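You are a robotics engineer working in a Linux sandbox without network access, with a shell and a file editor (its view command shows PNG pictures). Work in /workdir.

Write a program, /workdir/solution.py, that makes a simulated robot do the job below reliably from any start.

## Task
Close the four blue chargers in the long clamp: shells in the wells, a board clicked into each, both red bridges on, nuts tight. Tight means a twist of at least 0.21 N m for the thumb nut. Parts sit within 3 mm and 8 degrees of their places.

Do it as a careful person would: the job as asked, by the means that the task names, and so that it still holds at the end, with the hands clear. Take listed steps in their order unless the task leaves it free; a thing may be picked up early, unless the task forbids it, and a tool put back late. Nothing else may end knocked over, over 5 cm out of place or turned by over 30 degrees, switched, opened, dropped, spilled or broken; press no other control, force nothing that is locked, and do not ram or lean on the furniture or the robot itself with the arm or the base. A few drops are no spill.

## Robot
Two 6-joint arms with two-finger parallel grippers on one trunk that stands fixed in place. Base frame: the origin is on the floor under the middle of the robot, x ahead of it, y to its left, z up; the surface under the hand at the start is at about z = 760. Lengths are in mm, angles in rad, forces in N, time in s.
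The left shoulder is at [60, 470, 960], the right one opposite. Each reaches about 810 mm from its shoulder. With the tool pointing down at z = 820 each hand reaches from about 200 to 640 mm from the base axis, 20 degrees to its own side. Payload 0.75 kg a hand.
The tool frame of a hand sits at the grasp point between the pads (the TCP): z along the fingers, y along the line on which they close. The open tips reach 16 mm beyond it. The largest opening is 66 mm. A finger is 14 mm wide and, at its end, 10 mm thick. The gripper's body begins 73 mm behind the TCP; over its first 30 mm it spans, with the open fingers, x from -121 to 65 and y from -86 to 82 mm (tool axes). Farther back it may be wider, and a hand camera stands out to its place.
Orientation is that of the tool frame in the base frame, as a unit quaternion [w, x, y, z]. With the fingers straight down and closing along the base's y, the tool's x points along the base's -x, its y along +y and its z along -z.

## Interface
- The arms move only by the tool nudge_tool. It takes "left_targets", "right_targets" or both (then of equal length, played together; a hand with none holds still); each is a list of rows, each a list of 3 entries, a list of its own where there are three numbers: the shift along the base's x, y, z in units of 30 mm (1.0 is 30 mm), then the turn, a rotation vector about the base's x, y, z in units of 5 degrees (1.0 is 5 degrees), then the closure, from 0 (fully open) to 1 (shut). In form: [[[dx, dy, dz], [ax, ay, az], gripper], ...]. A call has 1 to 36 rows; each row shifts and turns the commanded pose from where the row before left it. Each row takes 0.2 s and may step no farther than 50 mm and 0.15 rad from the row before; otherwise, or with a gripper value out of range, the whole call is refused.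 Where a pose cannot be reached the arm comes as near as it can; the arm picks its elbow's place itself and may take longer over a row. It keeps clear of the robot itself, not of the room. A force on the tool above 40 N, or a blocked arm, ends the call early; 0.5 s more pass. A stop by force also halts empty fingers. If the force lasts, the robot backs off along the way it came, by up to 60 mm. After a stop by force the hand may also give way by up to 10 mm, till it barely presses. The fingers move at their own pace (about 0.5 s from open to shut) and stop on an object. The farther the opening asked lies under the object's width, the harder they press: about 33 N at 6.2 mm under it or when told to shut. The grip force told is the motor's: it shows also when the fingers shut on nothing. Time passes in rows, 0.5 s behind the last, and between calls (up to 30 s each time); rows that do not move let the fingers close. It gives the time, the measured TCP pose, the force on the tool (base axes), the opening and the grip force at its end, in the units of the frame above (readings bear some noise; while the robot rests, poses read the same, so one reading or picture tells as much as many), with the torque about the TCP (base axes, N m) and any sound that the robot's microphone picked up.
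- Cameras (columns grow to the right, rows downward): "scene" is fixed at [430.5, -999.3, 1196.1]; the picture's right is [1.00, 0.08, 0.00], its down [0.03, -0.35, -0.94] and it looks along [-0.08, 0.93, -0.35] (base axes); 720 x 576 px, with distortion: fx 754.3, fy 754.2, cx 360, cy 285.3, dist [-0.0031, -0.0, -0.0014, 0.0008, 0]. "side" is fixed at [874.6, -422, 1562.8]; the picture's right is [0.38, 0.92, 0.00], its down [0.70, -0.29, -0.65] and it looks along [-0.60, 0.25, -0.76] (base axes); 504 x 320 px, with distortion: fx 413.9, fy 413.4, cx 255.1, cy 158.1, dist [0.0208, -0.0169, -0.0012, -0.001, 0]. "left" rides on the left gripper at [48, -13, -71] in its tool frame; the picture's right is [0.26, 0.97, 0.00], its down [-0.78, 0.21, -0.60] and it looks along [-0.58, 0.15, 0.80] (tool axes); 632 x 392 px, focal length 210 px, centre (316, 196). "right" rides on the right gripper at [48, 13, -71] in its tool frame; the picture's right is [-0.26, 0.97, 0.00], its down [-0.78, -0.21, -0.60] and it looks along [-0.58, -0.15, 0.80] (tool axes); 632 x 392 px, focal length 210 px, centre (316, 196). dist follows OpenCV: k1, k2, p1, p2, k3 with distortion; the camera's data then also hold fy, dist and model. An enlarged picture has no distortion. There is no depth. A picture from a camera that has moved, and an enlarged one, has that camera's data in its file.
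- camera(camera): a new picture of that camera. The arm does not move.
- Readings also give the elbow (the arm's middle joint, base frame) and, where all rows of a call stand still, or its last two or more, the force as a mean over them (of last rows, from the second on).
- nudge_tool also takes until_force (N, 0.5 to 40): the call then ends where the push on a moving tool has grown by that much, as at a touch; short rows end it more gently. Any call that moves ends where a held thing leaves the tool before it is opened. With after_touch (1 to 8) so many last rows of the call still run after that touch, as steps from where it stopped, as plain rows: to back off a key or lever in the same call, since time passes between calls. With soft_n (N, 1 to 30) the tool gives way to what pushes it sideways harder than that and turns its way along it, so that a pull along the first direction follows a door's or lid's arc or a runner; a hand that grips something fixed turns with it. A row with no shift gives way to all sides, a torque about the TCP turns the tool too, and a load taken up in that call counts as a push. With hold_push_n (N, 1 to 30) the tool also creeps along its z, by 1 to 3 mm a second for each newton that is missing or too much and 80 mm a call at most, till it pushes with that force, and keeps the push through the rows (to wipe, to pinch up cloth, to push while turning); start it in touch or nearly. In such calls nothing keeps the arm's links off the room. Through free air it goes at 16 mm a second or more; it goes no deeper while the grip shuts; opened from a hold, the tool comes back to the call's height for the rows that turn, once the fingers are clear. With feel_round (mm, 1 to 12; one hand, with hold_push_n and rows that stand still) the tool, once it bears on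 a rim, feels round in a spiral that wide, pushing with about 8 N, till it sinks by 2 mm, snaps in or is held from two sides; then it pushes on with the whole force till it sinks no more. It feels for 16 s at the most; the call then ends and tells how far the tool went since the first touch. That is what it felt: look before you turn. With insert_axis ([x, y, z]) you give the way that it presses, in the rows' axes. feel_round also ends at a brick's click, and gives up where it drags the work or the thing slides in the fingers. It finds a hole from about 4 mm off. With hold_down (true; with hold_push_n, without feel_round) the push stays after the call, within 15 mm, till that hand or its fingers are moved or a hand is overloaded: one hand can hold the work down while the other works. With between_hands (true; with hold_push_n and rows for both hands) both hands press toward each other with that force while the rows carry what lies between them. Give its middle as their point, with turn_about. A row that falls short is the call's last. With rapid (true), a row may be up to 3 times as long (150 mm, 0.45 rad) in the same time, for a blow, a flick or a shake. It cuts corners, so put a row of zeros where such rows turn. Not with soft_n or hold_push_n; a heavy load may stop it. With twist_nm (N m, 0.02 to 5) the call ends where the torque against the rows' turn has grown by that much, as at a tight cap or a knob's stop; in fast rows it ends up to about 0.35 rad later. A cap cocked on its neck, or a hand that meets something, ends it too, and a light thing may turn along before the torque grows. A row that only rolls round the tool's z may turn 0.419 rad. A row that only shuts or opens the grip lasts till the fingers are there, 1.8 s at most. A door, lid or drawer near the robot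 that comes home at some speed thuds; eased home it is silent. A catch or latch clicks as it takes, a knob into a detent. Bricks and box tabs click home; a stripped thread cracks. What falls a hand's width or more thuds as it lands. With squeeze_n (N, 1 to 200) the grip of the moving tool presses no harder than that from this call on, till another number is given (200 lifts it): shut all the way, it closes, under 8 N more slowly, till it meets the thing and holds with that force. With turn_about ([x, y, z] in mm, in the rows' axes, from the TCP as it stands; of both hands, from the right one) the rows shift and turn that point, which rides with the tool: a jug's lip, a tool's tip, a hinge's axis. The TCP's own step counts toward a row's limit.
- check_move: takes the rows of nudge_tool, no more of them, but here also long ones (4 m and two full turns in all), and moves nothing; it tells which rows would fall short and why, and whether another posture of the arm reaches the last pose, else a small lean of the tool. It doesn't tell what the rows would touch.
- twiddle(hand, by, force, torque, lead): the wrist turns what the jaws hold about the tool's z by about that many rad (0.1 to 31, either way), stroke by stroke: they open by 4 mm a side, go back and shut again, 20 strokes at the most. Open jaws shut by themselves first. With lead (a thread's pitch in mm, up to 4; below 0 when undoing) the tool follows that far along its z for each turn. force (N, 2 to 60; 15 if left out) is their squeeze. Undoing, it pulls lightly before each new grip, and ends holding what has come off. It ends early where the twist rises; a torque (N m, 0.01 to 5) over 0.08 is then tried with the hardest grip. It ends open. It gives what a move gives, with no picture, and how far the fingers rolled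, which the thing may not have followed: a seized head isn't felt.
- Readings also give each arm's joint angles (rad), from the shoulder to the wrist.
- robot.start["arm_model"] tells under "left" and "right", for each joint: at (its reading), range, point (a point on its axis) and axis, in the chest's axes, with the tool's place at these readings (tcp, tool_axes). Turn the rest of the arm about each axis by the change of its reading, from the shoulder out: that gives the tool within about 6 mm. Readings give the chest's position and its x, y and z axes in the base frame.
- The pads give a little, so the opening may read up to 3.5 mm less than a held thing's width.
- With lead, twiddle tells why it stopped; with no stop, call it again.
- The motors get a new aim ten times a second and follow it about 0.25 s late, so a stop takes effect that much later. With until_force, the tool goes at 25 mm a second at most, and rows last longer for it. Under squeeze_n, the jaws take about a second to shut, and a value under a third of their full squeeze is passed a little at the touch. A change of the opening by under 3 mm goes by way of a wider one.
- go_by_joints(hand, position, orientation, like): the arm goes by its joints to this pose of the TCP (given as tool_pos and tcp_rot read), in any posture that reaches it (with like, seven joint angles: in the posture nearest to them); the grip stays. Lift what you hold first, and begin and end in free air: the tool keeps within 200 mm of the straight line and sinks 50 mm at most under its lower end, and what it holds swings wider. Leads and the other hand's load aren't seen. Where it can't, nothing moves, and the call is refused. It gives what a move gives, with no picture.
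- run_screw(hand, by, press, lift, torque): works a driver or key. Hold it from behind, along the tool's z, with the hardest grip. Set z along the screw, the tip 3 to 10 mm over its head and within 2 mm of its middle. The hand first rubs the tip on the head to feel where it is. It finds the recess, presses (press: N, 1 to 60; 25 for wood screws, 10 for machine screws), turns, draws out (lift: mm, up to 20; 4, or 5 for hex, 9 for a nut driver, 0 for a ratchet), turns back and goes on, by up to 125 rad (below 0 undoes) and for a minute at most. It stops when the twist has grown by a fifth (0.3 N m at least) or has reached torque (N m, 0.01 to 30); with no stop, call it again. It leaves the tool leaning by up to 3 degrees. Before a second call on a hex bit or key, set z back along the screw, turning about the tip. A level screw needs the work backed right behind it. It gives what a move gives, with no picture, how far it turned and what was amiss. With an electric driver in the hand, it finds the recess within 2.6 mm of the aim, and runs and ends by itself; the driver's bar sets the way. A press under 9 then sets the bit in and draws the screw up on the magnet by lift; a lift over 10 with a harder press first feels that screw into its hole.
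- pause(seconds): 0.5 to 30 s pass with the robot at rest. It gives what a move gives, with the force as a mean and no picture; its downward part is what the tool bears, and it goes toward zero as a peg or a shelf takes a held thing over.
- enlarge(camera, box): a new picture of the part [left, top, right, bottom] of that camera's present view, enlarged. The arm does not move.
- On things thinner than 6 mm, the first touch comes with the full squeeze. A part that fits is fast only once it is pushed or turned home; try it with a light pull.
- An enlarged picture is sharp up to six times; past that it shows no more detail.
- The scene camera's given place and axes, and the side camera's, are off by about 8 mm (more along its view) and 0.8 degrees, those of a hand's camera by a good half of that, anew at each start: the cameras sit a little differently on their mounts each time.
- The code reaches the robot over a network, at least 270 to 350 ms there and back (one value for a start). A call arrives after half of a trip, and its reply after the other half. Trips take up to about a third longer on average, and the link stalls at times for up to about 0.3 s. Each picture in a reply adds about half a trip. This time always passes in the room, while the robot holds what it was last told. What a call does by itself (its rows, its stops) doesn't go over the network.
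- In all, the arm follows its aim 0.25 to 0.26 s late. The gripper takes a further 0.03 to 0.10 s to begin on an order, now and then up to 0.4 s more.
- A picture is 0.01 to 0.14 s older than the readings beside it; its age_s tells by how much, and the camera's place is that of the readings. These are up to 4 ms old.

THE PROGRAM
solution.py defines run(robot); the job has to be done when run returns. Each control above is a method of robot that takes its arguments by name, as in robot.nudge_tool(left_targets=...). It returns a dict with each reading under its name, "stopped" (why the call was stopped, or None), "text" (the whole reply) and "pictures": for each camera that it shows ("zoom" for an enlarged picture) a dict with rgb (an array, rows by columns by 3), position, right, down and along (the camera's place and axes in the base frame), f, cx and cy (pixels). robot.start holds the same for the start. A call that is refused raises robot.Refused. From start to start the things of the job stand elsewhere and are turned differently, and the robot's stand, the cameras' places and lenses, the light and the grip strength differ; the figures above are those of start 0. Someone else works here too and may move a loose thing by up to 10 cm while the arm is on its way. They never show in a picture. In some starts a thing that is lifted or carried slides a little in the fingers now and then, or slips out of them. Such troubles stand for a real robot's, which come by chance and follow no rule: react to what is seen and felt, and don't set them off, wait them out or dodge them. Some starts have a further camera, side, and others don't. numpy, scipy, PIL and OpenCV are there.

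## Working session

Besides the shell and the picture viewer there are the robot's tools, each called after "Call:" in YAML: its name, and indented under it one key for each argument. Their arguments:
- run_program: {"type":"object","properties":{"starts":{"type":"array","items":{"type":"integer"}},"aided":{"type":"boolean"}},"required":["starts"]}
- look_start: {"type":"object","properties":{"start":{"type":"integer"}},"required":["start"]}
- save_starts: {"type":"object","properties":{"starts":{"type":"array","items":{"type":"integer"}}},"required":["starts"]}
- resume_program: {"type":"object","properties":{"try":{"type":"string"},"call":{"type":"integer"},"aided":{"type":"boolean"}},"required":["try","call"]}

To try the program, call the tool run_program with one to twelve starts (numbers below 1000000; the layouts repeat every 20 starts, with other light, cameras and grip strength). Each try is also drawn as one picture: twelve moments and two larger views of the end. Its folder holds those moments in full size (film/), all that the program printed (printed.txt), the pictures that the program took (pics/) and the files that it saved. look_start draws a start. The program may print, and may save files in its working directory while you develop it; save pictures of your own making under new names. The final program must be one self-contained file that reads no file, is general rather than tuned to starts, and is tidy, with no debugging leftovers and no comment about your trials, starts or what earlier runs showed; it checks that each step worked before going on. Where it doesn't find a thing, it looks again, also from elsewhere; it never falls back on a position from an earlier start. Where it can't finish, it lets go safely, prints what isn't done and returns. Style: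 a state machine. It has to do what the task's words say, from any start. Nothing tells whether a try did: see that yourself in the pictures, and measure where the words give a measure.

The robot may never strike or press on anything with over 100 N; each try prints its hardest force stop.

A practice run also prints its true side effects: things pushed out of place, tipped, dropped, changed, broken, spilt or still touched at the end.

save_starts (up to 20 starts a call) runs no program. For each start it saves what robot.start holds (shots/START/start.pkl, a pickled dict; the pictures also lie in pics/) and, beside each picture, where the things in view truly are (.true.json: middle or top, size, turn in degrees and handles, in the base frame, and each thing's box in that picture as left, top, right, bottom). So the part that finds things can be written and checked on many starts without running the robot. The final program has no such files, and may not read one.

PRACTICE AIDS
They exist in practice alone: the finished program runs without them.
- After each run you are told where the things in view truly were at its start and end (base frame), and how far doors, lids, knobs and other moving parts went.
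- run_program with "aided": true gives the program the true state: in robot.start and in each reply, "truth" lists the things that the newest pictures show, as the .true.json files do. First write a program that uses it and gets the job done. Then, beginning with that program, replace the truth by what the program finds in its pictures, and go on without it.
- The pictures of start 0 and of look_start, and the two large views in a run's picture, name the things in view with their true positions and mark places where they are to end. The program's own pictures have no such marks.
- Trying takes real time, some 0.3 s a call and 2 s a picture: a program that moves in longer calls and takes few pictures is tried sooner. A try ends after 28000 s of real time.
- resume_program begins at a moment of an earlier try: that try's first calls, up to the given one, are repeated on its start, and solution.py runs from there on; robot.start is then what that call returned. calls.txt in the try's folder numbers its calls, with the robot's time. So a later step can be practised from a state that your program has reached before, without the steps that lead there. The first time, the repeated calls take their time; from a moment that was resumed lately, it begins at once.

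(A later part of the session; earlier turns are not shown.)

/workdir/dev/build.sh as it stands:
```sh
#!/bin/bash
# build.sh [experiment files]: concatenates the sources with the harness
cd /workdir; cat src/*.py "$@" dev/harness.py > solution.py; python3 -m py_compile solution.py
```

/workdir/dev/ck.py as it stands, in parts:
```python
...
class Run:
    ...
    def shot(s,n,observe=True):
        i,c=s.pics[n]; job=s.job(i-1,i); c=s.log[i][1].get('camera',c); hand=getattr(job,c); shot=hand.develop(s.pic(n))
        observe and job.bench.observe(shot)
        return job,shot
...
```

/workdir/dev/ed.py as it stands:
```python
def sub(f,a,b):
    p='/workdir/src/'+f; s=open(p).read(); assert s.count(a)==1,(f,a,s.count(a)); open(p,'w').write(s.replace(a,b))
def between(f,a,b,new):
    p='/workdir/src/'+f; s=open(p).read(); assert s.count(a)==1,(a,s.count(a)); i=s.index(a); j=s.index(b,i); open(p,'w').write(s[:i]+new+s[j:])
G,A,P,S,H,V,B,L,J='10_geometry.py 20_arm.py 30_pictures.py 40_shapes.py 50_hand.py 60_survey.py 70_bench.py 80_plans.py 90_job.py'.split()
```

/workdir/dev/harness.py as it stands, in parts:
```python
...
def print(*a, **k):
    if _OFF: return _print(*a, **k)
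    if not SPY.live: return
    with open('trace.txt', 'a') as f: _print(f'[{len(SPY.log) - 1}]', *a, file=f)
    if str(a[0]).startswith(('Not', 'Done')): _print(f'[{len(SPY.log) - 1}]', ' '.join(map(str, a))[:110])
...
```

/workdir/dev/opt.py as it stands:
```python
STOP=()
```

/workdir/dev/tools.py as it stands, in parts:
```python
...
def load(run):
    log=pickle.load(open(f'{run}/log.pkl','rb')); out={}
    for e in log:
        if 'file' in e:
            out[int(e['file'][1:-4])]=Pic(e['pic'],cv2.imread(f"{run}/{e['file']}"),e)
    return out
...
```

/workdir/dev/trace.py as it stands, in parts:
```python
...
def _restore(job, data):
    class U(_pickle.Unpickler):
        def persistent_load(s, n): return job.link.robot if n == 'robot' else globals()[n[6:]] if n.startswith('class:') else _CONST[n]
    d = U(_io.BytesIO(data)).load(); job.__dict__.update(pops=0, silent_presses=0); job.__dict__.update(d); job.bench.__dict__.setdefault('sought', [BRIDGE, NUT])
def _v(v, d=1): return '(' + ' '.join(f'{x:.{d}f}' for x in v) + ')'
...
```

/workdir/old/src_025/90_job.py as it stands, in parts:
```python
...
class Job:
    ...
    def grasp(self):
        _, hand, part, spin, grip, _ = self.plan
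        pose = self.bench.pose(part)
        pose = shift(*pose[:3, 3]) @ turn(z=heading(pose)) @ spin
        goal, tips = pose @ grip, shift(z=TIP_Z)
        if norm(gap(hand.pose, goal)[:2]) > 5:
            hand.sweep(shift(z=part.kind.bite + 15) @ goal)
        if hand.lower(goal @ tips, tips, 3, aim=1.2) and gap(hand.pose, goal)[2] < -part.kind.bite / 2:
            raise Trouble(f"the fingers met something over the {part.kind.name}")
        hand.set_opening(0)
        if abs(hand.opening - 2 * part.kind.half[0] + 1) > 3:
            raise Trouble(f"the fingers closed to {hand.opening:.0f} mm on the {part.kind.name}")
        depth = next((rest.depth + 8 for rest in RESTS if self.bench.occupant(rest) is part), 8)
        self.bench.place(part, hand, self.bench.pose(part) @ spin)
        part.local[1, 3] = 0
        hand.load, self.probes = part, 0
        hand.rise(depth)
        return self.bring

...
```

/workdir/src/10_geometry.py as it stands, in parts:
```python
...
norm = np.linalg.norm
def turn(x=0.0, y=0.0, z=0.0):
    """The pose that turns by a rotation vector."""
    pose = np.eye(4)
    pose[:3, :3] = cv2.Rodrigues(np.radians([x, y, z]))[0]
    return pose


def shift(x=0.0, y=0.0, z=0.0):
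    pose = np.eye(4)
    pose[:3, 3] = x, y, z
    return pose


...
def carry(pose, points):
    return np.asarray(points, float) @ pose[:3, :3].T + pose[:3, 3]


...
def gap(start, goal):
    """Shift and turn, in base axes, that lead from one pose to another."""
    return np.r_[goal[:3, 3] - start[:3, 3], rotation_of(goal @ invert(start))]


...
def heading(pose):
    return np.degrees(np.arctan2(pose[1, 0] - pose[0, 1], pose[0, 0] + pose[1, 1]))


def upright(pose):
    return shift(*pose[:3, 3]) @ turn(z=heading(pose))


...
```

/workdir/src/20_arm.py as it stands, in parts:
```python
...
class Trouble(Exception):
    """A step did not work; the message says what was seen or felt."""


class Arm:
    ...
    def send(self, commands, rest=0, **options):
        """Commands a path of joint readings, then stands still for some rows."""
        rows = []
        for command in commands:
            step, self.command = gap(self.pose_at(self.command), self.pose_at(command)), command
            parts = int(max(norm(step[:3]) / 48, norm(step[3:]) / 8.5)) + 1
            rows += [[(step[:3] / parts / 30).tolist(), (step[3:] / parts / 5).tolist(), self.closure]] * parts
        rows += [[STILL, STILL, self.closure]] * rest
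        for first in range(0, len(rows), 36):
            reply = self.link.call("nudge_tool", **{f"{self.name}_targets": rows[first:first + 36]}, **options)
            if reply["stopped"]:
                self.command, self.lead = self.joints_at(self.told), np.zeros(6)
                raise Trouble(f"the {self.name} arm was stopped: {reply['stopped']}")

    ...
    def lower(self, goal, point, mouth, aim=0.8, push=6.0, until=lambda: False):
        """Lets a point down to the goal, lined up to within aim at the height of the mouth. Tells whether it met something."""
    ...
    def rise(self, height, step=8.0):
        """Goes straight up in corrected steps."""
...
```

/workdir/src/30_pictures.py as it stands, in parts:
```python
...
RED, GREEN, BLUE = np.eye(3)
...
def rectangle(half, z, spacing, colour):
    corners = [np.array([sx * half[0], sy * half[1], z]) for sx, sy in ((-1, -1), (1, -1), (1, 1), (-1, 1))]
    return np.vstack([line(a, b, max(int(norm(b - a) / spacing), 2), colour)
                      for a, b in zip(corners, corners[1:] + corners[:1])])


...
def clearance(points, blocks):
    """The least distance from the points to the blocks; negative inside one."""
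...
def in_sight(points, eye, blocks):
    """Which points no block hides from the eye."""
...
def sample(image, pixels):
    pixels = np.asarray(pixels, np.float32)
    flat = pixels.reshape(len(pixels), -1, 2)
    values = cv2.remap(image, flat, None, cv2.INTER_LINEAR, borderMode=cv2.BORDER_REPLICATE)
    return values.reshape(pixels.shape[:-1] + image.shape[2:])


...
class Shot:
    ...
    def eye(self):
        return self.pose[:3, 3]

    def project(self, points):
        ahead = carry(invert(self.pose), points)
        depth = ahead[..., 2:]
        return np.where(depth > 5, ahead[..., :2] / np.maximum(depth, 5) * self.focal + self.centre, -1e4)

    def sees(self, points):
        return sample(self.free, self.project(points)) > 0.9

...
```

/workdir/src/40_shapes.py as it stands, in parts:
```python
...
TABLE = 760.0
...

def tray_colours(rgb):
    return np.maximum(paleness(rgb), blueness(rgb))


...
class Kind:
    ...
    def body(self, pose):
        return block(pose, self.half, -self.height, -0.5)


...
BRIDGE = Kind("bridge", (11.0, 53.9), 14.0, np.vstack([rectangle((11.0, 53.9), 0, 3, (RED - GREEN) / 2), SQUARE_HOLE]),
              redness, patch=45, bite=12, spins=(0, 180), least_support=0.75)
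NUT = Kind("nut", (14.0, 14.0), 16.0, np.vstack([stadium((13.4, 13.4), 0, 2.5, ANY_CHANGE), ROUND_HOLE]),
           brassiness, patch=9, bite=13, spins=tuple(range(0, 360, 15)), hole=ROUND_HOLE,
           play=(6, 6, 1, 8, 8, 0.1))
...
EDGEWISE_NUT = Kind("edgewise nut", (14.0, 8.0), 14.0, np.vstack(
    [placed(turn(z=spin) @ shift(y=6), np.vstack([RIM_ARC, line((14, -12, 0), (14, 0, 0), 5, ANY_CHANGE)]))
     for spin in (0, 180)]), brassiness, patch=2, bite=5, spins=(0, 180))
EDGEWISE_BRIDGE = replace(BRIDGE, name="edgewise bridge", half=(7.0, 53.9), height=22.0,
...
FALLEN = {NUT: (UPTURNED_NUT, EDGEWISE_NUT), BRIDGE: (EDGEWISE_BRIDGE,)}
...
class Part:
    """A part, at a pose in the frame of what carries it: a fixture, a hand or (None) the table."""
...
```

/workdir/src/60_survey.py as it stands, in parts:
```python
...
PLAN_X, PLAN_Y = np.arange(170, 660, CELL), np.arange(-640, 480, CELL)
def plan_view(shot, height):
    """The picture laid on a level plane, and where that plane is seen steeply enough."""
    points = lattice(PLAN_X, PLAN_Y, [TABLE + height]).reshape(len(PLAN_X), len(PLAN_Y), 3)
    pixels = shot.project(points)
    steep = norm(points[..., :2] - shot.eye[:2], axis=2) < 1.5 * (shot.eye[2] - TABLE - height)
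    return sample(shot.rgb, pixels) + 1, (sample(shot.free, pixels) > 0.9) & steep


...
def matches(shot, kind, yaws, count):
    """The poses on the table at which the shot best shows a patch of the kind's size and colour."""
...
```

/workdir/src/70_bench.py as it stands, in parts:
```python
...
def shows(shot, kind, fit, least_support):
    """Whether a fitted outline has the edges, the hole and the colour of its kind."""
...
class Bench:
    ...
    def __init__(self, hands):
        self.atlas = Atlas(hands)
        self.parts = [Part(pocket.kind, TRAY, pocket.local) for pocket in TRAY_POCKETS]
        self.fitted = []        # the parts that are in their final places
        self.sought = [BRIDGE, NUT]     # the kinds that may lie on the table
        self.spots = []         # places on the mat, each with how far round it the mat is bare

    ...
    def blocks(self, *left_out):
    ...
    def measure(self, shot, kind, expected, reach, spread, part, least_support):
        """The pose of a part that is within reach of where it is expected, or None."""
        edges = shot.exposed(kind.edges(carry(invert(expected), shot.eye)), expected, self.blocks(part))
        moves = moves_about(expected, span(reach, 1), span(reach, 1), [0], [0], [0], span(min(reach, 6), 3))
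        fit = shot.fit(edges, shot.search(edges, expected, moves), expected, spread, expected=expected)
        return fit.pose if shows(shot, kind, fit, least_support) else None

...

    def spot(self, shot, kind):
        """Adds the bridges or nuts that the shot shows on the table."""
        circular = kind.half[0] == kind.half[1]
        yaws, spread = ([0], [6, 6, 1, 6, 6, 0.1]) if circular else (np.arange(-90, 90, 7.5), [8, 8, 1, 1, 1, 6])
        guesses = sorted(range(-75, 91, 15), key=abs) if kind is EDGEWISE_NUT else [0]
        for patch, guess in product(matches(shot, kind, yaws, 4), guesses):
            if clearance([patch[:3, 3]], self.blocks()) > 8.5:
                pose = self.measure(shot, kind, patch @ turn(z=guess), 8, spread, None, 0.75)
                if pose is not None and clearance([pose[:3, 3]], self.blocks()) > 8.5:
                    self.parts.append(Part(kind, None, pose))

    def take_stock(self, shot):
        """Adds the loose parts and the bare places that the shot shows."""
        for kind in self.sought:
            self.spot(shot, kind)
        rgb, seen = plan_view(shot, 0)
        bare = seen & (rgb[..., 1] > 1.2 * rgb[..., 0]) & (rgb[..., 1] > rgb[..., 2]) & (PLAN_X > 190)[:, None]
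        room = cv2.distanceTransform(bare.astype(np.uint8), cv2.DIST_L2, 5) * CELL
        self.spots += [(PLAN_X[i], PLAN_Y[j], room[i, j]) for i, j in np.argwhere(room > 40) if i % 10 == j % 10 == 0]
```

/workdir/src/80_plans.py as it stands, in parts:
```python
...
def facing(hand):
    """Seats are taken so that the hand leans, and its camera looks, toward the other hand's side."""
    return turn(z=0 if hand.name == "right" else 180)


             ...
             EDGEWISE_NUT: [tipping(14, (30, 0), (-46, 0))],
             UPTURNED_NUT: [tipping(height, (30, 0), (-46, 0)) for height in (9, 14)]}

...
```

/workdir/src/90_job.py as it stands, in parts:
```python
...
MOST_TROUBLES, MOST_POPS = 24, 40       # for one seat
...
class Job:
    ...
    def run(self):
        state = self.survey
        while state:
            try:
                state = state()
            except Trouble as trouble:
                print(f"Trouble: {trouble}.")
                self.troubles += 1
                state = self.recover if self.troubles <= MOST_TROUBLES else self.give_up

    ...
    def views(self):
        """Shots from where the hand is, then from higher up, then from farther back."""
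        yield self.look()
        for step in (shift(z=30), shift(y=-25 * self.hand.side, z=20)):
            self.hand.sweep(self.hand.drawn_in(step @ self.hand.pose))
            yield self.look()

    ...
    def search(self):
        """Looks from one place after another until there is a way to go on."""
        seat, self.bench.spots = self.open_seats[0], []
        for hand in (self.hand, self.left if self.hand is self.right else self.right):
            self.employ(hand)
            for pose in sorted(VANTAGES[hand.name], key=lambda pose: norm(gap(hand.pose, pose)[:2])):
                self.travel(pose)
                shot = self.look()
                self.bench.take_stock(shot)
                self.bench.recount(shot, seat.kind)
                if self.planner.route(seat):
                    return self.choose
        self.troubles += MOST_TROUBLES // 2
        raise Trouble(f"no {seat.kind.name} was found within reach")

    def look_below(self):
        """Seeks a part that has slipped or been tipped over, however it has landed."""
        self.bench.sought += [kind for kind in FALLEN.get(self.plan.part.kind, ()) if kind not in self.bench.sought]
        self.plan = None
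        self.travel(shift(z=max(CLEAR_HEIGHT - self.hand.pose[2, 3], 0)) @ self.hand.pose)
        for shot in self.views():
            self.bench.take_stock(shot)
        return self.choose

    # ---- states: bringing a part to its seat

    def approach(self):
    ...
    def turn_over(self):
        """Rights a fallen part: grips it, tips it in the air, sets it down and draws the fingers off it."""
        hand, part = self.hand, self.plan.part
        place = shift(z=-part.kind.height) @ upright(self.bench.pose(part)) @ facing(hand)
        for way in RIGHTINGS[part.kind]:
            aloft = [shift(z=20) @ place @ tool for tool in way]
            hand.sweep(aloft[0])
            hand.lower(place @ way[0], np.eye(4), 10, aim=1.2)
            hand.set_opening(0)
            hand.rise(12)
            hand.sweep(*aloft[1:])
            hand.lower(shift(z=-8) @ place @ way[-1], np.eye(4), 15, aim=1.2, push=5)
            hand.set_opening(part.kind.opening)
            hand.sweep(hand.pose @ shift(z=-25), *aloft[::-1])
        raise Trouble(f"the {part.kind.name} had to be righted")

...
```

```bash
cd /workdir; cp -r src old/src_038; cd dev; cat > /tmp/e.py <<'E'
from ed import *
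sub(A,'''    """A step did not work; the message says what was seen or felt."""
''','''    """A step did not work; the message says what was seen or felt, the weight how much patience it costs."""

    def __init__(self, message, weight=1):
        super().__init__(message)
        self.weight = weight
''')
sub(A,'''was stopped: {reply['stopped']}")''','''was stopped: {reply['stopped']}", weight=4)''')
sub(J,'self.troubles += 1\n','self.troubles += trouble.weight\n')
sub(J,'''        self.troubles += MOST_TROUBLES // 2
        raise Trouble(f"no {seat.kind.name} was found within reach")''','''        raise Trouble(f"no {seat.kind.name} was found within reach", weight=13)''')
sub(J,'''        self.troubles += MOST_TROUBLES // 2
        raise Trouble(f"there is no place to put the {self.plan.part.kind.name} down")''','''        raise Trouble(f"there is no place to put the {self.plan.part.kind.name} down", weight=13)''')
sub(J,'''        self.bench.sought += [kind for kind in FALLEN.get(self.plan.part.kind, ()) if kind not in self.bench.sought]
''','')
sub(J,'''        for shot in self.views():
            self.bench.take_stock(shot)
        return self.choose
''','''        for shot in self.views():
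            self.bench.take_stock(shot)
            for kind in FALLEN.get(self.open_seats[0].kind, ()):
                self.bench.spot(shot, kind, within=160)
        return self.choose
''')
sub(J,'''        place = shift(z=-part.kind.height) @ upright(self.bench.pose(part)) @ facing(hand)
''','''        pose = self.bench.pose(part)
        place = shift(*pose[:2, 3], TABLE) @ turn(z=heading(pose)) @ facing(hand)
''')
sub(J,'''            hand.lower(place @ way[0], np.eye(4), 10, aim=1.2)
''','''            if hand.lower(place @ way[0], np.eye(4), 10, aim=1.2):
                hand.rise(5)
''')
sub(L,'for height in (9, 14)]','for height in (10.5, 14)]')
sub(S,'patch=2, bite=5,','patch=2, bite=8,')
sub(B,'''        self.sought = [BRIDGE, NUT]     # the kinds that may lie on the table
''','')
sub(S,'''def tray_colours(rgb):''','''def green_by(rgb, factor):
    red, green, blue = np.moveaxis(rgb, -1, 0)
    return (green > factor * red) & (green > blue)


def tray_colours(rgb):''')
between(B,'    def spot(self, shot, kind):','        room = cv2.dist','''    def on_mat(self, shot, kind, pose):
        """Whether a part at this pose would lie clear of all that is known, with mostly mat round it."""
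        ring = carry(upright(pose), np.vstack([rectangle(np.add(kind.half, margin), -kind.height, 4, GREEN)[:, :3]
                                               for margin in (8, 16)]))
        green = green_by(sample(shot.rgb, shot.project(ring)), 1.08)
        seen = shot.sees(ring) & in_sight(ring, shot.eye, self.blocks() + [kind.body(pose)])
        return clearance([pose[:3, 3]], self.blocks()) > 8.5 and 2 * green[seen].sum() > seen.sum()

    def spot(self, shot, kind, within=np.inf):
        """Adds the parts of a kind that the shot shows on the table, within this distance from under the hand."""
        circular = kind.half[0] == kind.half[1]
        yaws, spread = ([0], [6, 6, 1, 6, 6, 0.1]) if circular else (np.arange(-90, 90, 7.5), [8, 8, 1, 1, 1, 6])
        guesses = sorted(range(-75, 91, 15), key=abs) if kind is EDGEWISE_NUT else [0]
        for patch, guess in product(matches(shot, kind, yaws, 4), guesses):
            if norm(gap(shot.tool, patch)[:2]) < within and clearance([patch[:3, 3]], self.blocks()) > 8.5:
                pose = self.measure(shot, kind, patch @ turn(z=guess), 8, spread, None, 0.75)
                if pose is not None and self.on_mat(shot, kind, pose):
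                    self.parts.append(Part(kind, None, pose))

    def take_stock(self, shot):
        """Adds the loose parts and the bare places that the shot shows."""
        for kind in (BRIDGE, NUT):
            self.spot(shot, kind)
        rgb, seen = plan_view(shot, 0)
        bare = seen & green_by(rgb, 1.2) & (PLAN_X > 190)[:, None]
''')
E
python3 /tmp/e.py 2>&1 || PYTHONPATH=. python3 /tmp/e.py; cd ..; diff -r old/src_038 src | head -150; sed -i "s/; job.bench.__dict__.setdefault('sought', \[BRIDGE, NUT\])//" dev/trace.py
```

```text
Traceback (most recent call last):
  File "/tmp/e.py", line 1, in <module>
    from ed import *
ModuleNotFoundError: No module named 'ed'
diff -r old/src_038/20_arm.py src/20_arm.py
16c16,20
<     """A step did not work; the message says what was seen or felt."""
---
>     """A step did not work; the message says what was seen or felt, the weight how much patience it costs."""
> 
>     def __init__(self, message, weight=1):
>         super().__init__(message)
>         self.weight = weight
115c119
<                 raise Trouble(f"the {self.name} arm was stopped: {reply['stopped']}")
---
>                 raise Trouble(f"the {self.name} arm was stopped: {reply['stopped']}", weight=4)
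diff -r old/src_038/40_shapes.py src/40_shapes.py
48a49,53
> def green_by(rgb, factor):
>     red, green, blue = np.moveaxis(rgb, -1, 0)
>     return (green > factor * red) & (green > blue)
> 
> 
114c119
<      for spin in (0, 180)]), brassiness, patch=2, bite=5, spins=(0, 180))
---
>      for spin in (0, 180)]), brassiness, patch=2, bite=8, spins=(0, 180))
diff -r old/src_038/70_bench.py src/70_bench.py
39d38
<         self.sought = [BRIDGE, NUT]     # the kinds that may lie on the table
178,179c177,186
<     def spot(self, shot, kind):
<         """Adds the bridges or nuts that the shot shows on the table."""
---
>     def on_mat(self, shot, kind, pose):
>         """Whether a part at this pose would lie clear of all that is known, with mostly mat round it."""
>         ring = carry(upright(pose), np.vstack([rectangle(np.add(kind.half, margin), -kind.height, 4, GREEN)[:, :3]
>                                                for margin in (8, 16)]))
>         green = green_by(sample(shot.rgb, shot.project(ring)), 1.08)
>         seen = shot.sees(ring) & in_sight(ring, shot.eye, self.blocks() + [kind.body(pose)])
>         return clearance([pose[:3, 3]], self.blocks()) > 8.5 and 2 * green[seen].sum() > seen.sum()
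> 
>     def spot(self, shot, kind, within=np.inf):
>         """Adds the parts of a kind that the shot shows on the table, within this distance from under the hand."""
184c191
<             if clearance([patch[:3, 3]], self.blocks()) > 8.5:
---
>             if norm(gap(shot.tool, patch)[:2]) < within and clearance([patch[:3, 3]], self.blocks()) > 8.5:
186c193
<                 if pose is not None and clearance([pose[:3, 3]], self.blocks()) > 8.5:
---
>                 if pose is not None and self.on_mat(shot, kind, pose):
191c198
<         for kind in self.sought:
---
>         for kind in (BRIDGE, NUT):
194c201
<         bare = seen & (rgb[..., 1] > 1.2 * rgb[..., 0]) & (rgb[..., 1] > rgb[..., 2]) & (PLAN_X > 190)[:, None]
---
>         bare = seen & green_by(rgb, 1.2) & (PLAN_X > 190)[:, None]
diff -r old/src_038/80_plans.py src/80_plans.py
28c28
<              UPTURNED_NUT: [tipping(height, (30, 0), (-46, 0)) for height in (9, 14)]}
---
>              UPTURNED_NUT: [tipping(height, (30, 0), (-46, 0)) for height in (10.5, 14)]}
diff -r old/src_038/90_job.py src/90_job.py
46c46
<                 self.troubles += 1
---
>                 self.troubles += trouble.weight
133,134c133
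<         self.troubles += MOST_TROUBLES // 2
<         raise Trouble(f"no {seat.kind.name} was found within reach")
---
>         raise Trouble(f"no {seat.kind.name} was found within reach", weight=13)
138d136
<         self.bench.sought += [kind for kind in FALLEN.get(self.plan.part.kind, ()) if kind not in self.bench.sought]
142a141,142
>             for kind in FALLEN.get(self.open_seats[0].kind, ()):
>                 self.bench.spot(shot, kind, within=160)
213,214c213
<         self.troubles += MOST_TROUBLES // 2
<         raise Trouble(f"there is no place to put the {self.plan.part.kind.name} down")
---
>         raise Trouble(f"there is no place to put the {self.plan.part.kind.name} down", weight=13)
245c244,245
<         place = shift(z=-part.kind.height) @ upright(self.bench.pose(part)) @ facing(hand)
---
>         pose = self.bench.pose(part)
>         place = shift(*pose[:2, 3], TABLE) @ turn(z=heading(pose)) @ facing(hand)
249c249,250
<             hand.lower(place @ way[0], np.eye(4), 10, aim=1.2)
---
>             if hand.lower(place @ way[0], np.eye(4), 10, aim=1.2):
>                 hand.rise(5)
```

```bash
cd /workdir; for r in runs/03[346]*; do echo "$(basename $r) shell:$(grep -c 'shell stopped' $r/trace.txt) board:$(grep -c 'board stopped' $r/trace.txt) pops:$(grep -c 'popped' $r/trace.txt) click:$(grep -c 'not clicked' $r/trace.txt) sank:$(grep -c 'sank' $r/trace.txt) $(tail -2 $r/printed.txt | tr '\n' ' ' | cut -c1-110)"; done
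```

```text
033_start161 shell:0 board:1 pops:0 click:0 sank:1 [576] Done: the four chargers are closed in the clamp and both nuts are tight. real time 778 calls 576 pics 60
033_start162 shell:1 board:3 pops:0 click:0 sank:1 [690] Done: the four chargers are closed in the clamp and both nuts are tight. real time 953 calls 690 pics 69
033_start165 shell:1 board:1 pops:0 click:0 sank:2 [676] Done: the four chargers are closed in the clamp and both nuts are tight. real time 924 calls 676 pics 70
033_start166 shell:1 board:0 pops:0 click:0 sank:0 [512] Done: the four chargers are closed in the clamp and both nuts are tight. real time 701 calls 512 pics 59
033_start169 shell:1 board:3 pops:0 click:0 sank:0 [654] Done: the four chargers are closed in the clamp and both nuts are tight. real time 919 calls 654 pics 70
033_start178 shell:0 board:0 pops:0 click:0 sank:1 [527] Done: the four chargers are closed in the clamp and both nuts are tight. real time 689 calls 527 pics 53
034_start180 shell:0 board:0 pops:4 click:0 sank:2 [1053] Done: the four chargers are closed in the clamp and both nuts are tight. real time 2499 calls 1053 pics
034_start183 shell:0 board:1 pops:1 click:0 sank:0 [798] Done: the four chargers are closed in the clamp and both nuts are tight. real time 2037 calls 798 pics 7
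034_start184 shell:2 board:6 pops:0 click:0 sank:1 [1537] Not done: 1 x nut. real time 3327 calls 1537 pics 149 
034_start185 shell:0 board:2 pops:1 click:0 sank:3 [1070] Done: the four chargers are closed in the clamp and both nuts are tight. real time 2560 calls 1070 pics
034_start187 shell:8 board:4 pops:5 click:0 sank:1 [1595] Done: the four chargers are closed in the clamp and both nuts are tight. real time 3234 calls 1595 pics
034_start190 shell:2 board:0 pops:2 click:0 sank:1 [1022] Done: the four chargers are closed in the clamp and both nuts are tight. real time 2439 calls 1022 pics
034_start191 shell:1 board:0 pops:2 click:0 sank:0 [981] Done: the four chargers are closed in the clamp and both nuts are tight. real time 2301 calls 981 pics 8
034_start193 shell:0 board:0 pops:10 click:0 sank:0 [1479] Done: the four chargers are closed in the clamp and both nuts are tight. real time 3056 calls 1479 pics
034_start195 shell:2 board:3 pops:18 click:0 sank:0 [2164] Done: the four chargers are closed in the clamp and both nuts are tight. real time 3901 calls 2164 pics
034_start196 shell:2 board:0 pops:0 click:25 sank:0 [1117] Not done: 2 x nut. real time 1913 calls 1117 pics 58 
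034_start197 shell:0 board:1 pops:9 click:0 sank:1 [1601] Done: the four chargers are closed in the clamp and both nuts are tight. real time 3287 calls 1601 pics
034_start199 shell:1 board:1 pops:1 click:0 sank:0 [1016] Done: the four chargers are closed in the clamp and both nuts are tight. real time 2475 calls 1016 pics
036_start200 shell:0 board:1 pops:0 click:0 sank:0 B--18@0 C--21@0 A-26@0 D--22@0 B--6@0 C--26@0 A-25@0 D--20@0 B--17@0 C--15@0 A-25@0p D--23@0 real time 966 cal
036_start203 shell:100 board:0 pops:0 click:0 sank:0 [1007] Not done: 1 x nut. real time 1160 calls 1007 pics 114 
036_start211 shell:0 board:0 pops:0 click:0 sank:0 BP-8@81 CP-18@37 AP15@90 DP-10@73 B--17@76p C--21@86p A-25@81 DP-10@84 B--14@80p CP-12@77 A-25@86 DP-15@75 rea
036_start213 shell:0 board:0 pops:0 click:0 sank:0 BP-17@136 CP-27@121 A-26@-180 DP-20@175 BP-23@133 CP-27@108 AP4@-167 DP-19@147 BP37@91 CP-33@89 AP16@175 DP-12
036_start215 shell:0 board:0 pops:0 click:0 sank:1 BP-19@86 CP-23@90 AP19@138 D--22@138 BP-12@118 CP-10@133 AP21@141 D--15@138 BP-18@102 CP-18@89 AP24@134 DP-16@
036_start216 shell:0 board:0 pops:0 click:0 sank:0 BP-19@61 CP-20@45 AP12@121 D--27@127 B--22@89p C--23@105 AP0@164 DP-29@25 BP-16@53 CP-23@38 AP6@123 D--23@120 
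```

```bash
cd /workdir; cat dev/x9.py; for r in runs/036*; do tail -2 $r/printed.txt; done; grep -h -A1 "rolls" runs/034_start195/trace.txt | grep rolls | cut -c1-230 | head -30
```

```text
# styles of tightening against pops
_sv=Job.survey
def survey(job):
    r=_sv(job); job.open_seats[:]=[JOB[i] for i in (0,1,4,5,8,10)]; return r
Job.survey=survey
_k=[0]; MOST_TROUBLES=99; MOST_STROKES=99; _res=[]
def tighten(job):
    h=job.hand; C=job.bench.pose(job.plan.seat)[:2,3]
    def yaw(name):
        y=[t['yaw'] for t in job.link.latest.get('truth',[]) if name in t['name'] and norm(t['centre'][:2]-C)<8]; return y[0] if y else 0
    style='BCADBCAD'[_k[0]%8]; _k[0]+=1
    job.regrip(-1.0,FULL_GRIP); y0=yaw('nut'); b0=yaw('bridge'); tw=[0.0]*8; note=''
    if style=='A':
        while h.command[5]<STROKE and np.mean(tw[-8:])<.25 and job.unclicked()<=0:
            h.roll(h.command[5]+(0.04 if max(tw[-3:])>.15 else 0.1)); tw.append(h.twist)
    else:
        step,n,lim={'B':(.07,36,.24),'C':(.145,20,.22),'D':(.4,8,.18)}[style]
        z=h.pose_at(h.command)[:3,2]; rows=[[STILL,(z*np.degrees(step)/5).tolist(),h.closure]]*n
        rep=job.link.call('nudge_tool',right_targets=rows,twist_nm=lim); note=str(rep['stopped'])[:60]; h.command,h.lead=h.joints_at(h.told),np.zeros(6); tw.append(h.twist)
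    pop=job.unclicked()>0; y1=yaw('nut'); a=h.joints_at(h.told)[5]
    if style!='A':
        h.take_command() if 0 else None
    _res.append(f'{style}{"P" if pop else "-"}{np.mean(tw[-8:] if style=="A" else tw[-1:])*100:.0f}@{y1:.0f}')
    print('   TRIAL',_res[-1],'turned',round(wrap(y0-y1)),'wrist',round(a+1,2),'bridge',b0,yaw('bridge'),note)
    h.roll(h.command[5]-1.6); _res[-1]+='p'*(job.unclicked()>0 and not pop)
    if _k[0]>=12: _print(*_res); raise _End
    if job.unclicked()>0:
        h.set_opening(NUT.opening); h.rise(30,step=12)
        with suppress(Trouble): job.reclick()
        h.set_opening(NUT.opening); return job.straddle
    return job.screw
Job.tighten=tighten
B--18@0 C--21@0 A-26@0 D--22@0 B--6@0 C--26@0 A-25@0 D--20@0 B--17@0 C--15@0 A-25@0p D--23@0
real time 966 calls 628 pics 59
[1007] Not done: 1 x nut.
real time 1160 calls 1007 pics 114
BP-8@81 CP-18@37 AP15@90 DP-10@73 B--17@76p C--21@86p A-25@81 DP-10@84 B--14@80p CP-12@77 A-25@86 DP-15@75
real time 1144 calls 800 pics 66
BP-17@136 CP-27@121 A-26@-180 DP-20@175 BP-23@133 CP-27@108 AP4@-167 DP-19@147 BP37@91 CP-33@89 AP16@175 DP-12@98
real time 1192 calls 824 pics 65
BP-19@86 CP-23@90 AP19@138 D--22@138 BP-12@118 CP-10@133 AP21@141 D--15@138 BP-18@102 CP-18@89 AP24@134 DP-16@125
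real time 1162 calls 856 pics 66
BP-19@61 CP-20@45 AP12@121 D--27@127 B--22@89p C--23@105 AP0@164 DP-29@25 BP-16@53 CP-23@38 AP6@123 D--23@120
real time 1126 calls 789 pics 65
[766]    rolls 7 6 | 2 | -1 | 1 | 4 | 5 | 4 | 2 | 10 10 5 6 11 8 7 3 3 0 9 8 8 11 1 6 3 | 4 14 10 twist 0.000 grip 10.0
[801]    rolls 7 -1 6 11 12 18 13 14 15 17 17 18 16 13 18 17 18 14 22 20 25 22 24 23 21 27 25 28 21 31 twist 0.251 grip 33.2
[879]    rolls 7 8 | -3 | 4 | 4 | 4 | 1 | 8 | 1 0 -2 3 10 3 2 7 7 2 1 2 2 -1 4 4 4 | 10 13 twist 0.000 grip 10.3
[908]    rolls 7 0 6 9 6 8 13 14 15 18 12 20 15 16 21 18 19 16 17 20 14 14 -7 twist 0.000 grip 33.1
[953]    rolls 8 | 1 9 12 twist 0.000 grip 10.0
[975]    rolls 8 3 19 17 18 18 22 18 18 22 24 24 25 22 17 -2 twist 0.000 grip 33.5
[1026]    rolls 9 | 4 6 11 12 twist 0.000 grip 10.9
[1039]    rolls 9 -3 17 13 17 12 2 twist 0.000 grip 33.5
[1090]    rolls 10 | 4 10 5 11 14 twist 0.000 grip 10.3
[1110]    rolls 10 4 15 18 20 20 23 22 21 20 20 23 14 -6 twist 0.000 grip 33.4
[1159]    rolls 11 | 6 7 12 19 twist 0.000 grip 10.4
[1171]    rolls 11 2 15 18 14 -2 twist 0.000 grip 33.2
[1222]    rolls 12 | 9 9 5 7 13 twist 0.000 grip 10.3
[1235]    rolls 12 6 14 18 20 7 -3 twist 0.000 grip 33.5
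[1284]    rolls 13 | 6 8 14 twist 0.000 grip 9.9
[1309]    rolls 13 8 -5 -0 14 13 14 16 16 15 16 15 18 20 22 15 17 13 -1 twist 0.000 grip 33.1
[1359]    rolls 14 | 7 9 7 6 11 12 twist 0.000 grip 10.5
[1377]    rolls 14 -0 -2 -0 3 -0 15 9 13 17 15 -7 twist 0.000 grip 33.5
[1429]    rolls 15 | 7 4 10 16 twist 0.000 grip 10.4
[1454]    rolls 15 1 3 -2 -2 1 3 17 15 11 16 16 17 20 16 19 14 21 -1 twist 0.000 grip 33.5
[1503]    rolls 16 | 3 9 11 twist 0.000 grip 9.7
[1527]    rolls 16 4 12 11 12 14 15 16 16 21 18 17 19 23 19 21 15 -4 twist 0.000 grip 33.3
[1585]    rolls 17 | 4 | -4 | 10 7 8 7 17 twist 0.000 grip 10.4
[1598]    rolls 17 -3 20 18 17 13 1 twist 0.000 grip 33.4
[1649]    rolls 18 | -2 8 12 8 14 twist 0.000 grip 9.8
[1663]    rolls 18 2 18 16 19 19 12 -5 twist 0.000 grip 33.2
[1719]    rolls 19 | 6 | 1 3 8 16 twist 0.000 grip 9.9
[1740]    rolls 19 1 7 17 13 10 17 14 14 14 11 20 18 10 -1 twist 0.000 grip 33.4
[1789]    rolls 20 | 6 1 16 16 twist 0.000 grip 10.1
[1811]    rolls 20 -1 -2 3 15 16 16 15 14 16 16 15 18 18 11 -6 twist 0.000 grip 33.4
```

```bash
cd /workdir; cat > dev/s22.py <<'E'
"""twist readings after rolls with open fingers / light grip"""
import glob,pickle,sys,numpy as np
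from scipy.spatial.transform import Rotation
for d in sorted(glob.glob('runs/'+sys.argv[1])):
    log=pickle.load(open(d+'/log.pkl','rb')); out={}
    prev=None
    for name,k,r in log:
        if 'right_tool_pos' not in r: continue
        q=r['right_joint angles']
        if prev is not None and name=='nudge_tool' and 'right_targets' in k:
            dq=np.subtract(q,prev)
            if abs(dq[6])>0.05 and abs(dq[:6]).max()<0.03:
                w,x,y,z=r['right_tcp_rot']; R=Rotation.from_quat([x,y,z,w]).as_matrix(); tw=-R[:,2]@r['right_ft_torque']
                key=('open' if r['right_width']>35 else 'light' if r['right_finger_force']<15 else 'full','+' if dq[6]>0 else '-','long' if abs(dq[6])>.5 else 'short')
                out.setdefault(key,[]).append(tw)
        prev=q
    print(d[5:],' | '.join(f'{"".join(k)} n{len(v)} {np.mean(v):.3f}±{np.std(v):.3f}' for k,v in sorted(out.items()) if k[0]!='full'))
E
python3 dev/s22.py '034*'; sed -n 1,200p runs/034_start195/printed.txt | tail -5; ls runs/034_start195 | grep -v '^p[0-9]'
```

```text
034_start180 light+long n10 0.031±0.014 | light+short n50 0.058±0.043 | open+long n10 0.002±0.027 | open-long n22 -0.009±0.028
034_start183 light+long n11 0.063±0.024 | light+short n23 0.076±0.032 | open+long n7 0.009±0.028 | open-long n18 -0.031±0.019 | open-short n1 0.018±0.000
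034_start184 light+long n4 0.047±0.008 | light+short n291 0.021±0.029 | open+long n3 0.009±0.008 | open-long n25 -0.017±0.028
034_start185 light+long n10 0.032±0.018 | light+short n46 0.050±0.039 | open+long n6 0.011±0.020 | open+short n2 0.019±0.001 | open-long n20 -0.008±0.027
034_start187 light+long n10 0.048±0.023 | light+short n55 0.063±0.037 | open+long n14 0.013±0.028 | open+short n2 -0.005±0.007 | open-long n23 -0.007±0.018
034_start190 light+long n10 0.035±0.027 | light+short n47 0.048±0.040 | open+long n7 0.007±0.018 | open+short n2 0.011±0.038 | open-long n21 -0.021±0.022
034_start191 light+long n11 0.054±0.025 | light+short n31 0.071±0.045 | open+long n4 0.020±0.026 | open+short n3 -0.012±0.019 | open-long n19 -0.009±0.022
034_start193 light+long n10 0.032±0.032 | light+short n71 0.074±0.046 | open+long n15 0.021±0.020 | open+short n4 -0.003±0.026 | open-long n31 -0.005±0.028
034_start195 light+long n10 0.036±0.019 | light+short n117 0.077±0.045 | open+long n20 0.011±0.036 | open+short n32 0.011±0.030 | open-long n47 0.001±0.025 | open-short n1 -0.003±0.000
034_start196 
034_start197 light+long n10 0.024±0.022 | light+short n62 0.074±0.040 | open+long n25 0.009±0.024 | open+short n10 0.026±0.024 | open-long n32 -0.013±0.024
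034_start199 light+long n10 0.039±0.033 | light+short n49 0.052±0.044 | open+long n3 0.008±0.013 | open+short n3 0.045±0.011 | open-long n18 -0.020±0.024 | open-short n1 -0.008±0.000
[1972] Trouble: a board popped under the load, so the nut was slackened.
[2043] Trouble: a board popped under the load, so the nut was slackened.
[2110] Trouble: a board popped under the load, so the nut was slackened.
[2164] Done: the four chargers are closed in the clamp and both nuts are tight.
real time 3901 calls 2164 pics 138
calls.txt
film
film.png
log.pkl
pics
points.pkl
printed.txt
solution.py
trace.txt
```

```bash
cd /workdir; for r in runs/02[2-9]* runs/03[0-6]*; do g=$(grep -h rolls $r/trace.txt 2>/dev/null | awk '{print $NF}' | sort -n | tail -1); [ -n "$g" ] && echo "$g $(basename $r) pops:$(grep -c 'heard pop' $r/trace.txt) tight:$(grep -c 'twist 0\.2' $r/trace.txt)"; done | sort -n; for r in runs/036*; do python3 - $r <<'E'
import pickle,sys
log=pickle.load(open(sys.argv[1]+'/log.pkl','rb')); print(sys.argv[1],max(r.get('right_finger_force',0) for _,_,r in log))
E
done
```

```text
20.5 034_start199 pops:1 tight:2
21.8 034_start197 pops:9 tight:2
22.5 034_start191 pops:2 tight:2
22.6 034_start190 pops:2 tight:2
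23.5 036_start213 pops:13 tight:0
25.5 034_start180 pops:4 tight:2
25.7 031_start174 pops:4 tight:2
25.7 034_start185 pops:1 tight:2
26.5 031_start179 pops:3 tight:2
27.3 026_start140 pops:2 tight:0
28.7 034_start183 pops:1 tight:2
29.6 036_start215 pops:10 tight:0
30.4 026_start143 pops:1 tight:0
30.7 031_start165 pops:2 tight:2
31.3 026_start156 pops:2 tight:0
32.5 031_start168 pops:3 tight:2
33.4 036_start211 pops:10 tight:0
33.5 026_start153 pops:2 tight:0
33.5 034_start187 pops:5 tight:2
33.6 034_start184 pops:0 tight:1
33.6 036_start200 pops:1 tight:0
33.6 036_start216 pops:9 tight:0
33.7 031_start172 pops:9 tight:2
33.7 034_start193 pops:10 tight:2
33.7 034_start195 pops:18 tight:2
33.8 031_start161 pops:1 tight:2
33.8 031_start167 pops:3 tight:2
33.9 031_start163 pops:3 tight:2
runs/036_start200 33.8
runs/036_start203 33.9
runs/036_start211 33.8
runs/036_start213 23.8
runs/036_start215 29.8
runs/036_start216 33.7
```

```bash
cd /workdir; cat > dev/s23.py <<'E'
"""sequence of sounds with context"""
import glob,pickle,sys,numpy as np
for d in sorted(glob.glob('runs/'+sys.argv[1])):
    try: log=pickle.load(open(d+'/log.pkl','rb'))
    except: continue
    if isinstance(log[0],dict): continue
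    o=[]
    for i,(name,k,r) in enumerate(log):
        h=r.get('heard')
        if name=='twiddle': o.append(f'T{i}({k.get("by")},{k.get("torque")})')
        if h: o.append(f'{i}:{h}[w{r["right_width"]:.0f}]')
    if any('pop' in x or 'T' in x for x in o): print(d[5:],*o)
E
python3 dev/s23.py '0[12]*' | cut -c1-420
```

```text
020_start8 226:snap[w0] 279:snap[w0] 335:snap[w0] 391:snap[w0] T535(3.0,0.3) T537(6.3,0.3) T539(12,0.3) T541(12,0.3) T543(6,0.3)
021_start8 226:snap[w0] 279:snap[w0] 335:snap[w0] 391:snap[w0] T535(6.3,0.3) T547(10,0.3) T561(10,0.3) T568(10,0.3) T576(10,0.3) 576:pop[w27]
022_start100 290:snap[w0] 343:snap[w0] 403:snap[w0] 460:snap[w0] T572(10,0.3) T588(10,0.3) T596(10,0.3) T615(10,0.3) T634(10,0.3) T700(10,0.3) T710(10,0.3) T714(10,0.3) T720(10,0.3) T727(10,0.3) T738(10,0.3) 738:pop[w66] 750:pop[w27]
022_start101 289:snap[w0] 351:snap[w0] 563:snap[w0] 683:snap[w0] T818(10,0.3) T895(10,0.3) T899(10,0.3)
022_start103 219:snap[w0] 297:snap[w0] 356:snap[w0] 409:snap[w0] T546(10,0.3) T560(10,0.3) T568(10,0.3) T580(10,0.3) 580:pop[w27] 592:snap[w27] T652(10,0.3) T664(10,0.3) T671(10,0.3) T680(10,0.3) T694(10,0.3)
022_start104 313:snap[w0] 363:snap[w0] 460:snap[w0] 599:snap[w0] T703(10,0.3) T712(10,0.3) T717(10,0.3) T733(10,0.3) T738(10,0.3) T836(10,0.3) T840(10,0.3) T857(10,0.3) T861(10,0.3)
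022_start105 357:snap[w0] 450:snap[w0] 542:snap[w0] 640:snap[w0] T738(10,0.3)
022_start110 311:snap[w0] 364:snap[w0] 430:snap[w0] 521:snap[w0] T648(10,0.3) T657(10,0.3) T662(10,0.3) T673(10,0.3) T682(10,0.3) T749(10,0.3) T762(10,0.3) T776(10,0.3) T780(10,0.3) T794(10,0.3) T809(10,0.3) T813(10,0.3)
022_start111 310:snap[w0] 363:snap[w0] 418:snap[w0] 518:snap[w0] T662(10,0.3) T668(10,0.3) T677(10,0.3) T686(10,0.3) T764(10,0.3) T778(10,0.3) T795(10,0.3) T812(10,0.3)
022_start113 269:snap[w0] 320:snap[w0] 374:snap[w0] 426:snap[w0] T553(10,0.3) T558(10,0.3) T628(10,0.3) T641(10,0.3) T657(10,0.3) T661(10,0.3) T665(10,0.3) T669(10,0.3)
022_start115 261:snap[w0] 316:snap[w0] 369:snap[w0] 463:snap[w0] T590(10,0.3) T661(10,0.3) T676(10,0.3) T691(10,0.3) T706(10,0.3) T722(10,0.3) T730(10,0.3)
022_start116 260:snap[w0] 310:snap[w0] 362:snap[w0] 457:snap[w0] T583(10,0.3) T596(10,0.3)
022_start117 340:snap[w0] 392:snap[w0] 498:snap[w0] 641:snap[w0] T742(10,0.3) T817(10,0.3) T834(10,0.3) T849(10,0.3) T867(10,0.3)
025_start123 134:snap[w0] 189:snap[w0] 325:pop[w27]
025_start133 130:snap[w0] 180:snap[w0] 312:pop[w26]
025_start136 128:snap[w0] 178:snap[w0] 292:pop[w27] 297:pop[w27]
026_start140 129:snap[w0] 180:snap[w0] 321:pop[w26] 353:pop[w27] 423:snap[w21] 449:snap[w18]
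026_start143 144:snap[w0] 192:snap[w0] 326:pop[w26] 459:snap[w16]
026_start153 130:snap[w0] 180:snap[w0] 281:pop[w28] 285:pop[w27] 353:snap[w26] 422:snap[w21]
026_start156 132:snap[w0] 183:snap[w0] 304:pop[w27] 308:pop[w27] 444:snap[w21] 561:snap[w18]
029_start153 130:snap[w0] 180:snap[w0] 296:pop[w27] 309:snap[w0] 314:pop, pop[w0] 327:snap, snap[w0] 331:pop, pop[w0] 373:snap[w0] 391:snap[w0]
```

```bash
cd /workdir; python3 - <<'E'
import pickle,re
for d in ['022_start104','022_start110','022_start111','022_start103','022_start100']:
    log=pickle.load(open(f'runs/{d}/log.pkl','rb'))
    print(d)
    for i,(n,k,r) in enumerate(log):
        if n=='twiddle':
            print(' ',i,{x:k[x] for x in k if x!='hand'},{x:r.get(x) for x in r if x not in('text','pictures','truth') and not x.startswith(('left','right','chest'))})
print(r['text'][:100])
E
```

```text
022_start104
  703 {'by': 10, 'force': 15, 'torque': 0.3, 'lead': 1.25} {'stopped': None, 't': 1202.2, 'fingers rolled': 2.251, 'strokes': 3}
  712 {'by': 10, 'force': 15, 'torque': 0.3, 'lead': 1.25} {'stopped': None, 't': 1284.3, 'fingers rolled': 9.215, 'strokes': 4}
  717 {'by': 10, 'force': 15, 'torque': 0.3, 'lead': 1.25} {'stopped': None, 't': 1379.7, 'fingers rolled': 8.814, 'strokes': 4}
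  733 {'by': 10, 'force': 15, 'torque': 0.3, 'lead': 1.25} {'stopped': None, 't': 1470.8, 'fingers rolled': 10.001, 'strokes': 7}
  738 {'by': 10, 'force': 15, 'torque': 0.3, 'lead': 1.25} {'stopped': 'it has come off its thread and is still held', 't': 1540.8, 'fingers rolled': 7.54, 'strokes': 7}
  836 {'by': 10, 'force': 15, 'torque': 0.3, 'lead': 1.25} {'stopped': None, 't': 1777.0, 'fingers rolled': 6.999, 'strokes': 4}
  840 {'by': 10, 'force': 15, 'torque': 0.3, 'lead': 1.25} {'stopped': None, 't': 1854.6, 'fingers rolled': 3.77, 'strokes': 4}
  857 {'by': 10, 'force': 15, 'torque': 0.3, 'lead': 1.25} {'stopped': None, 't': 1960.9, 'fingers rolled': 9.093, 'strokes': 5}
  861 {'by': 10, 'force': 15, 'torque': 0.3, 'lead': 1.25} {'stopped': 'the arm has no room for the strokes', 't': 2049.8, 'fingers rolled': 8.378, 'strokes': 4}
022_start110
  648 {'by': 10, 'force': 15, 'torque': 0.3, 'lead': 1.25} {'stopped': None, 't': 1162.4, 'fingers rolled': 3.665, 'strokes': 3}
  657 {'by': 10, 'force': 15, 'torque': 0.3, 'lead': 1.25} {'stopped': None, 't': 1250.4, 'fingers rolled': 8.552, 'strokes': 4}
  662 {'by': 10, 'force': 15, 'torque': 0.3, 'lead': 1.25} {'stopped': None, 't': 1310.6, 'fingers rolled': 10.001, 'strokes': 4}
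  673 {'by': 10, 'force': 15, 'torque': 0.3, 'lead': 1.25} {'stopped': None, 't': 1383.8, 'fingers rolled': 10.001, 'strokes': 7}
  682 {'by': 10, 'force': 15, 'torque': 0.3, 'lead': 1.25} {'stopped': 'the twist at the wrist rose to the torque asked for', 't': 1471.6, 'fingers rolled': 7.383, 'strokes': 4}
  749 {'by': 10, 'force': 15, 'torque': 0.3, 'lead': 1.25} {'stopped': None, 't': 1635.5, 'fingers rolled': 6.597, 'strokes': 8}
  762 {'by': 10, 'force': 15, 'torque': 0.3, 'lead': 1.25} {'stopped': None, 't': 1730.5, 'fingers rolled': 4.922, 'strokes': 4}
  776 {'by': 10, 'force': 15, 'torque': 0.3, 'lead': 1.25} {'stopped': None, 't': 1810.5, 'fingers rolled': 1.745, 'strokes': 2}
  780 {'by': 10, 'force': 15, 'torque': 0.3, 'lead': 1.25} {'stopped': None, 't': 1876.2, 'fingers rolled': 5.812, 'strokes': 7}
  794 {'by': 10, 'force': 15, 'torque': 0.3, 'lead': 1.25} {'stopped': None, 't': 1967.4, 'fingers rolled': 9.076, 'strokes': 4}
  809 {'by': 10, 'force': 15, 'torque': 0.3, 'lead': 1.25} {'stopped': None, 't': 2075.7, 'fingers rolled': 4.922, 'strokes': 5}
  813 {'by': 10, 'force': 15, 'torque': 0.3, 'lead': 1.25} {'stopped': 'the grip shut on nothing', 't': 2154.4, 'fingers rolled': 2.793, 'strokes': 3}
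022_start111
  662 {'by': 10, 'force': 15, 'torque': 0.3, 'lead': 1.25} {'stopped': None, 't': 1213.3, 'fingers rolled': 8.901, 'strokes': 8}
  668 {'by': 10, 'force': 15, 'torque': 0.3, 'lead': 1.25} {'stopped': None, 't': 1268.2, 'fingers rolled': 10.001, 'strokes': 4}
  677 {'by': 10, 'force': 15, 'torque': 0.3, 'lead': 1.25} {'stopped': None, 't': 1330.8, 'fingers rolled': 10.001, 'strokes': 5}
  686 {'by': 10, 'force': 15, 'torque': 0.3, 'lead': 1.25} {'stopped': 'the twist at the wrist rose to the torque asked for', 't': 1411.6, 'fingers rolled': 8.779, 'strokes': 6}
  764 {'by': 10, 'force': 15, 'torque': 0.3, 'lead': 1.25} {'stopped': None, 't': 1596.0, 'fingers rolled': 10.001, 'strokes': 4}
  778 {'by': 10, 'force': 15, 'torque': 0.3, 'lead': 1.25} {'stopped': None, 't': 1673.2, 'fingers rolled': 10.001, 'strokes': 4}
  795 {'by': 10, 'force': 15, 'torque': 0.3, 'lead': 1.25} {'stopped': None, 't': 1744.0, 'fingers rolled': 10.001, 'strokes': 4}
  812 {'by': 10, 'force': 15, 'torque': 0.3, 'lead': 1.25} {'stopped': 'it turns too hard, or the strokes slip, at about 0.27 N m', 't': 1809.8, 'fingers rolled': 7.837, 'strokes': 5}
022_start103
  546 {'by': 10, 'force': 15, 'torque': 0.3, 'lead': 1.25} {'stopped': None, 't': 993.1, 'fingers rolled': 10.001, 'strokes': 4}
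  560 {'by': 10, 'force': 15, 'torque': 0.3, 'lead': 1.25} {'stopped': None, 't': 1060.2, 'fingers rolled': 10.001, 'strokes': 4}
  568 {'by': 10, 'force': 15, 'torque': 0.3, 'lead': 1.25} {'stopped': None, 't': 1122.5, 'fingers rolled': 10.001, 'strokes': 6}
  580 {'by': 10, 'force': 15, 'torque': 0.3, 'lead': 1.25} {'stopped': 'it has come off its thread and is still held', 't': 1182.1, 'heard': 'pop', 'fingers rolled': 8.378, 'strokes': 4}
  652 {'by': 10, 'force': 15, 'torque': 0.3, 'lead': 1.25} {'stopped': None, 't': 1355.6, 'fingers rolled': 10.001, 'strokes': 4}
  664 {'by': 10, 'force': 15, 'torque': 0.3, 'lead': 1.25} {'stopped': None, 't': 1434.0, 'fingers rolled': 9.25, 'strokes': 4}
  671 {'by': 10, 'force': 15, 'torque': 0.3, 'lead': 1.25} {'stopped': None, 't': 1507.2, 'fingers rolled': 10.001, 'strokes': 5}
  680 {'by': 10, 'force': 15, 'torque': 0.3, 'lead': 1.25} {'stopped': None, 't': 1583.3, 'fingers rolled': 10.001, 'strokes': 5}
  694 {'by': 10, 'force': 15, 'torque': 0.3, 'lead': 1.25} {'stopped': 'the twist at the wrist rose to the torque asked for', 't': 1664.8, 'fingers rolled': 1.745, 'strokes': 3}
022_start100
  572 {'by': 10, 'force': 15, 'torque': 0.3, 'lead': 1.25} {'stopped': None, 't': 1010.8, 'fingers rolled': 10.001, 'strokes': 4}
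  588 {'by': 10, 'force': 15, 'torque': 0.3, 'lead': 1.25} {'stopped': None, 't': 1074.3, 'fingers rolled': 10.001, 'strokes': 4}
  596 {'by': 10, 'force': 15, 'torque': 0.3, 'lead': 1.25} {'stopped': None, 't': 1155.5, 'fingers rolled': 10.001, 'strokes': 4}
  615 {'by': 10, 'force': 15, 'torque': 0.3, 'lead': 1.25} {'stopped': None, 't': 1243.0, 'fingers rolled': 10.001, 'strokes': 5}
  634 {'by': 10, 'force': 15, 'torque': 0.3, 'lead': 1.25} {'stopped': 'the grip shut on nothing', 't': 1297.4, 'fingers rolled': 3.142, 'strokes': 2}
  700 {'by': 10, 'force': 15, 'torque': 0.3, 'lead': 1.25} {'stopped': None, 't': 1456.1, 'fingers rolled': 10.001, 'strokes': 4}
  710 {'by': 10, 'force': 15, 'torque': 0.3, 'lead': 1.25} {'stopped': None, 't': 1540.7, 'fingers rolled': 6.126, 'strokes': 4}
  714 {'by': 10, 'force': 15, 'torque': 0.3, 'lead': 1.25} {'stopped': None, 't': 1609.3, 'fingers rolled': 7.156, 'strokes': 7}
  720 {'by': 10, 'force': 15, 'torque': 0.3, 'lead': 1.25} {'stopped': None, 't': 1679.6, 'fingers rolled': 10.001, 'strokes': 5}
  727 {'by': 10, 'force': 15, 'torque': 0.3, 'lead': 1.25} {'stopped': None, 't': 1759.3, 'fingers rolled': 9.25, 'strokes': 4}
  738 {'by': 10, 'force': 15, 'torque': 0.3, 'lead': 1.25} {'stopped': 'the twist at the wrist rose to the torque asked for', 't': 1833.4, 'heard': 'pop', 'fingers rolled': 4.869, 'strokes': 4}
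t: 1905.8
left_tool_pos: [297.7, 303.1, 1088.2]
left_tcp_rot: [0.0, 0.13, 0.992, -0.008]
left_contac
```

```bash
cd /workdir; dev/build.sh dev/opt.py dev/trace.py; grep -c "" solution.py
```

```text
1769
```

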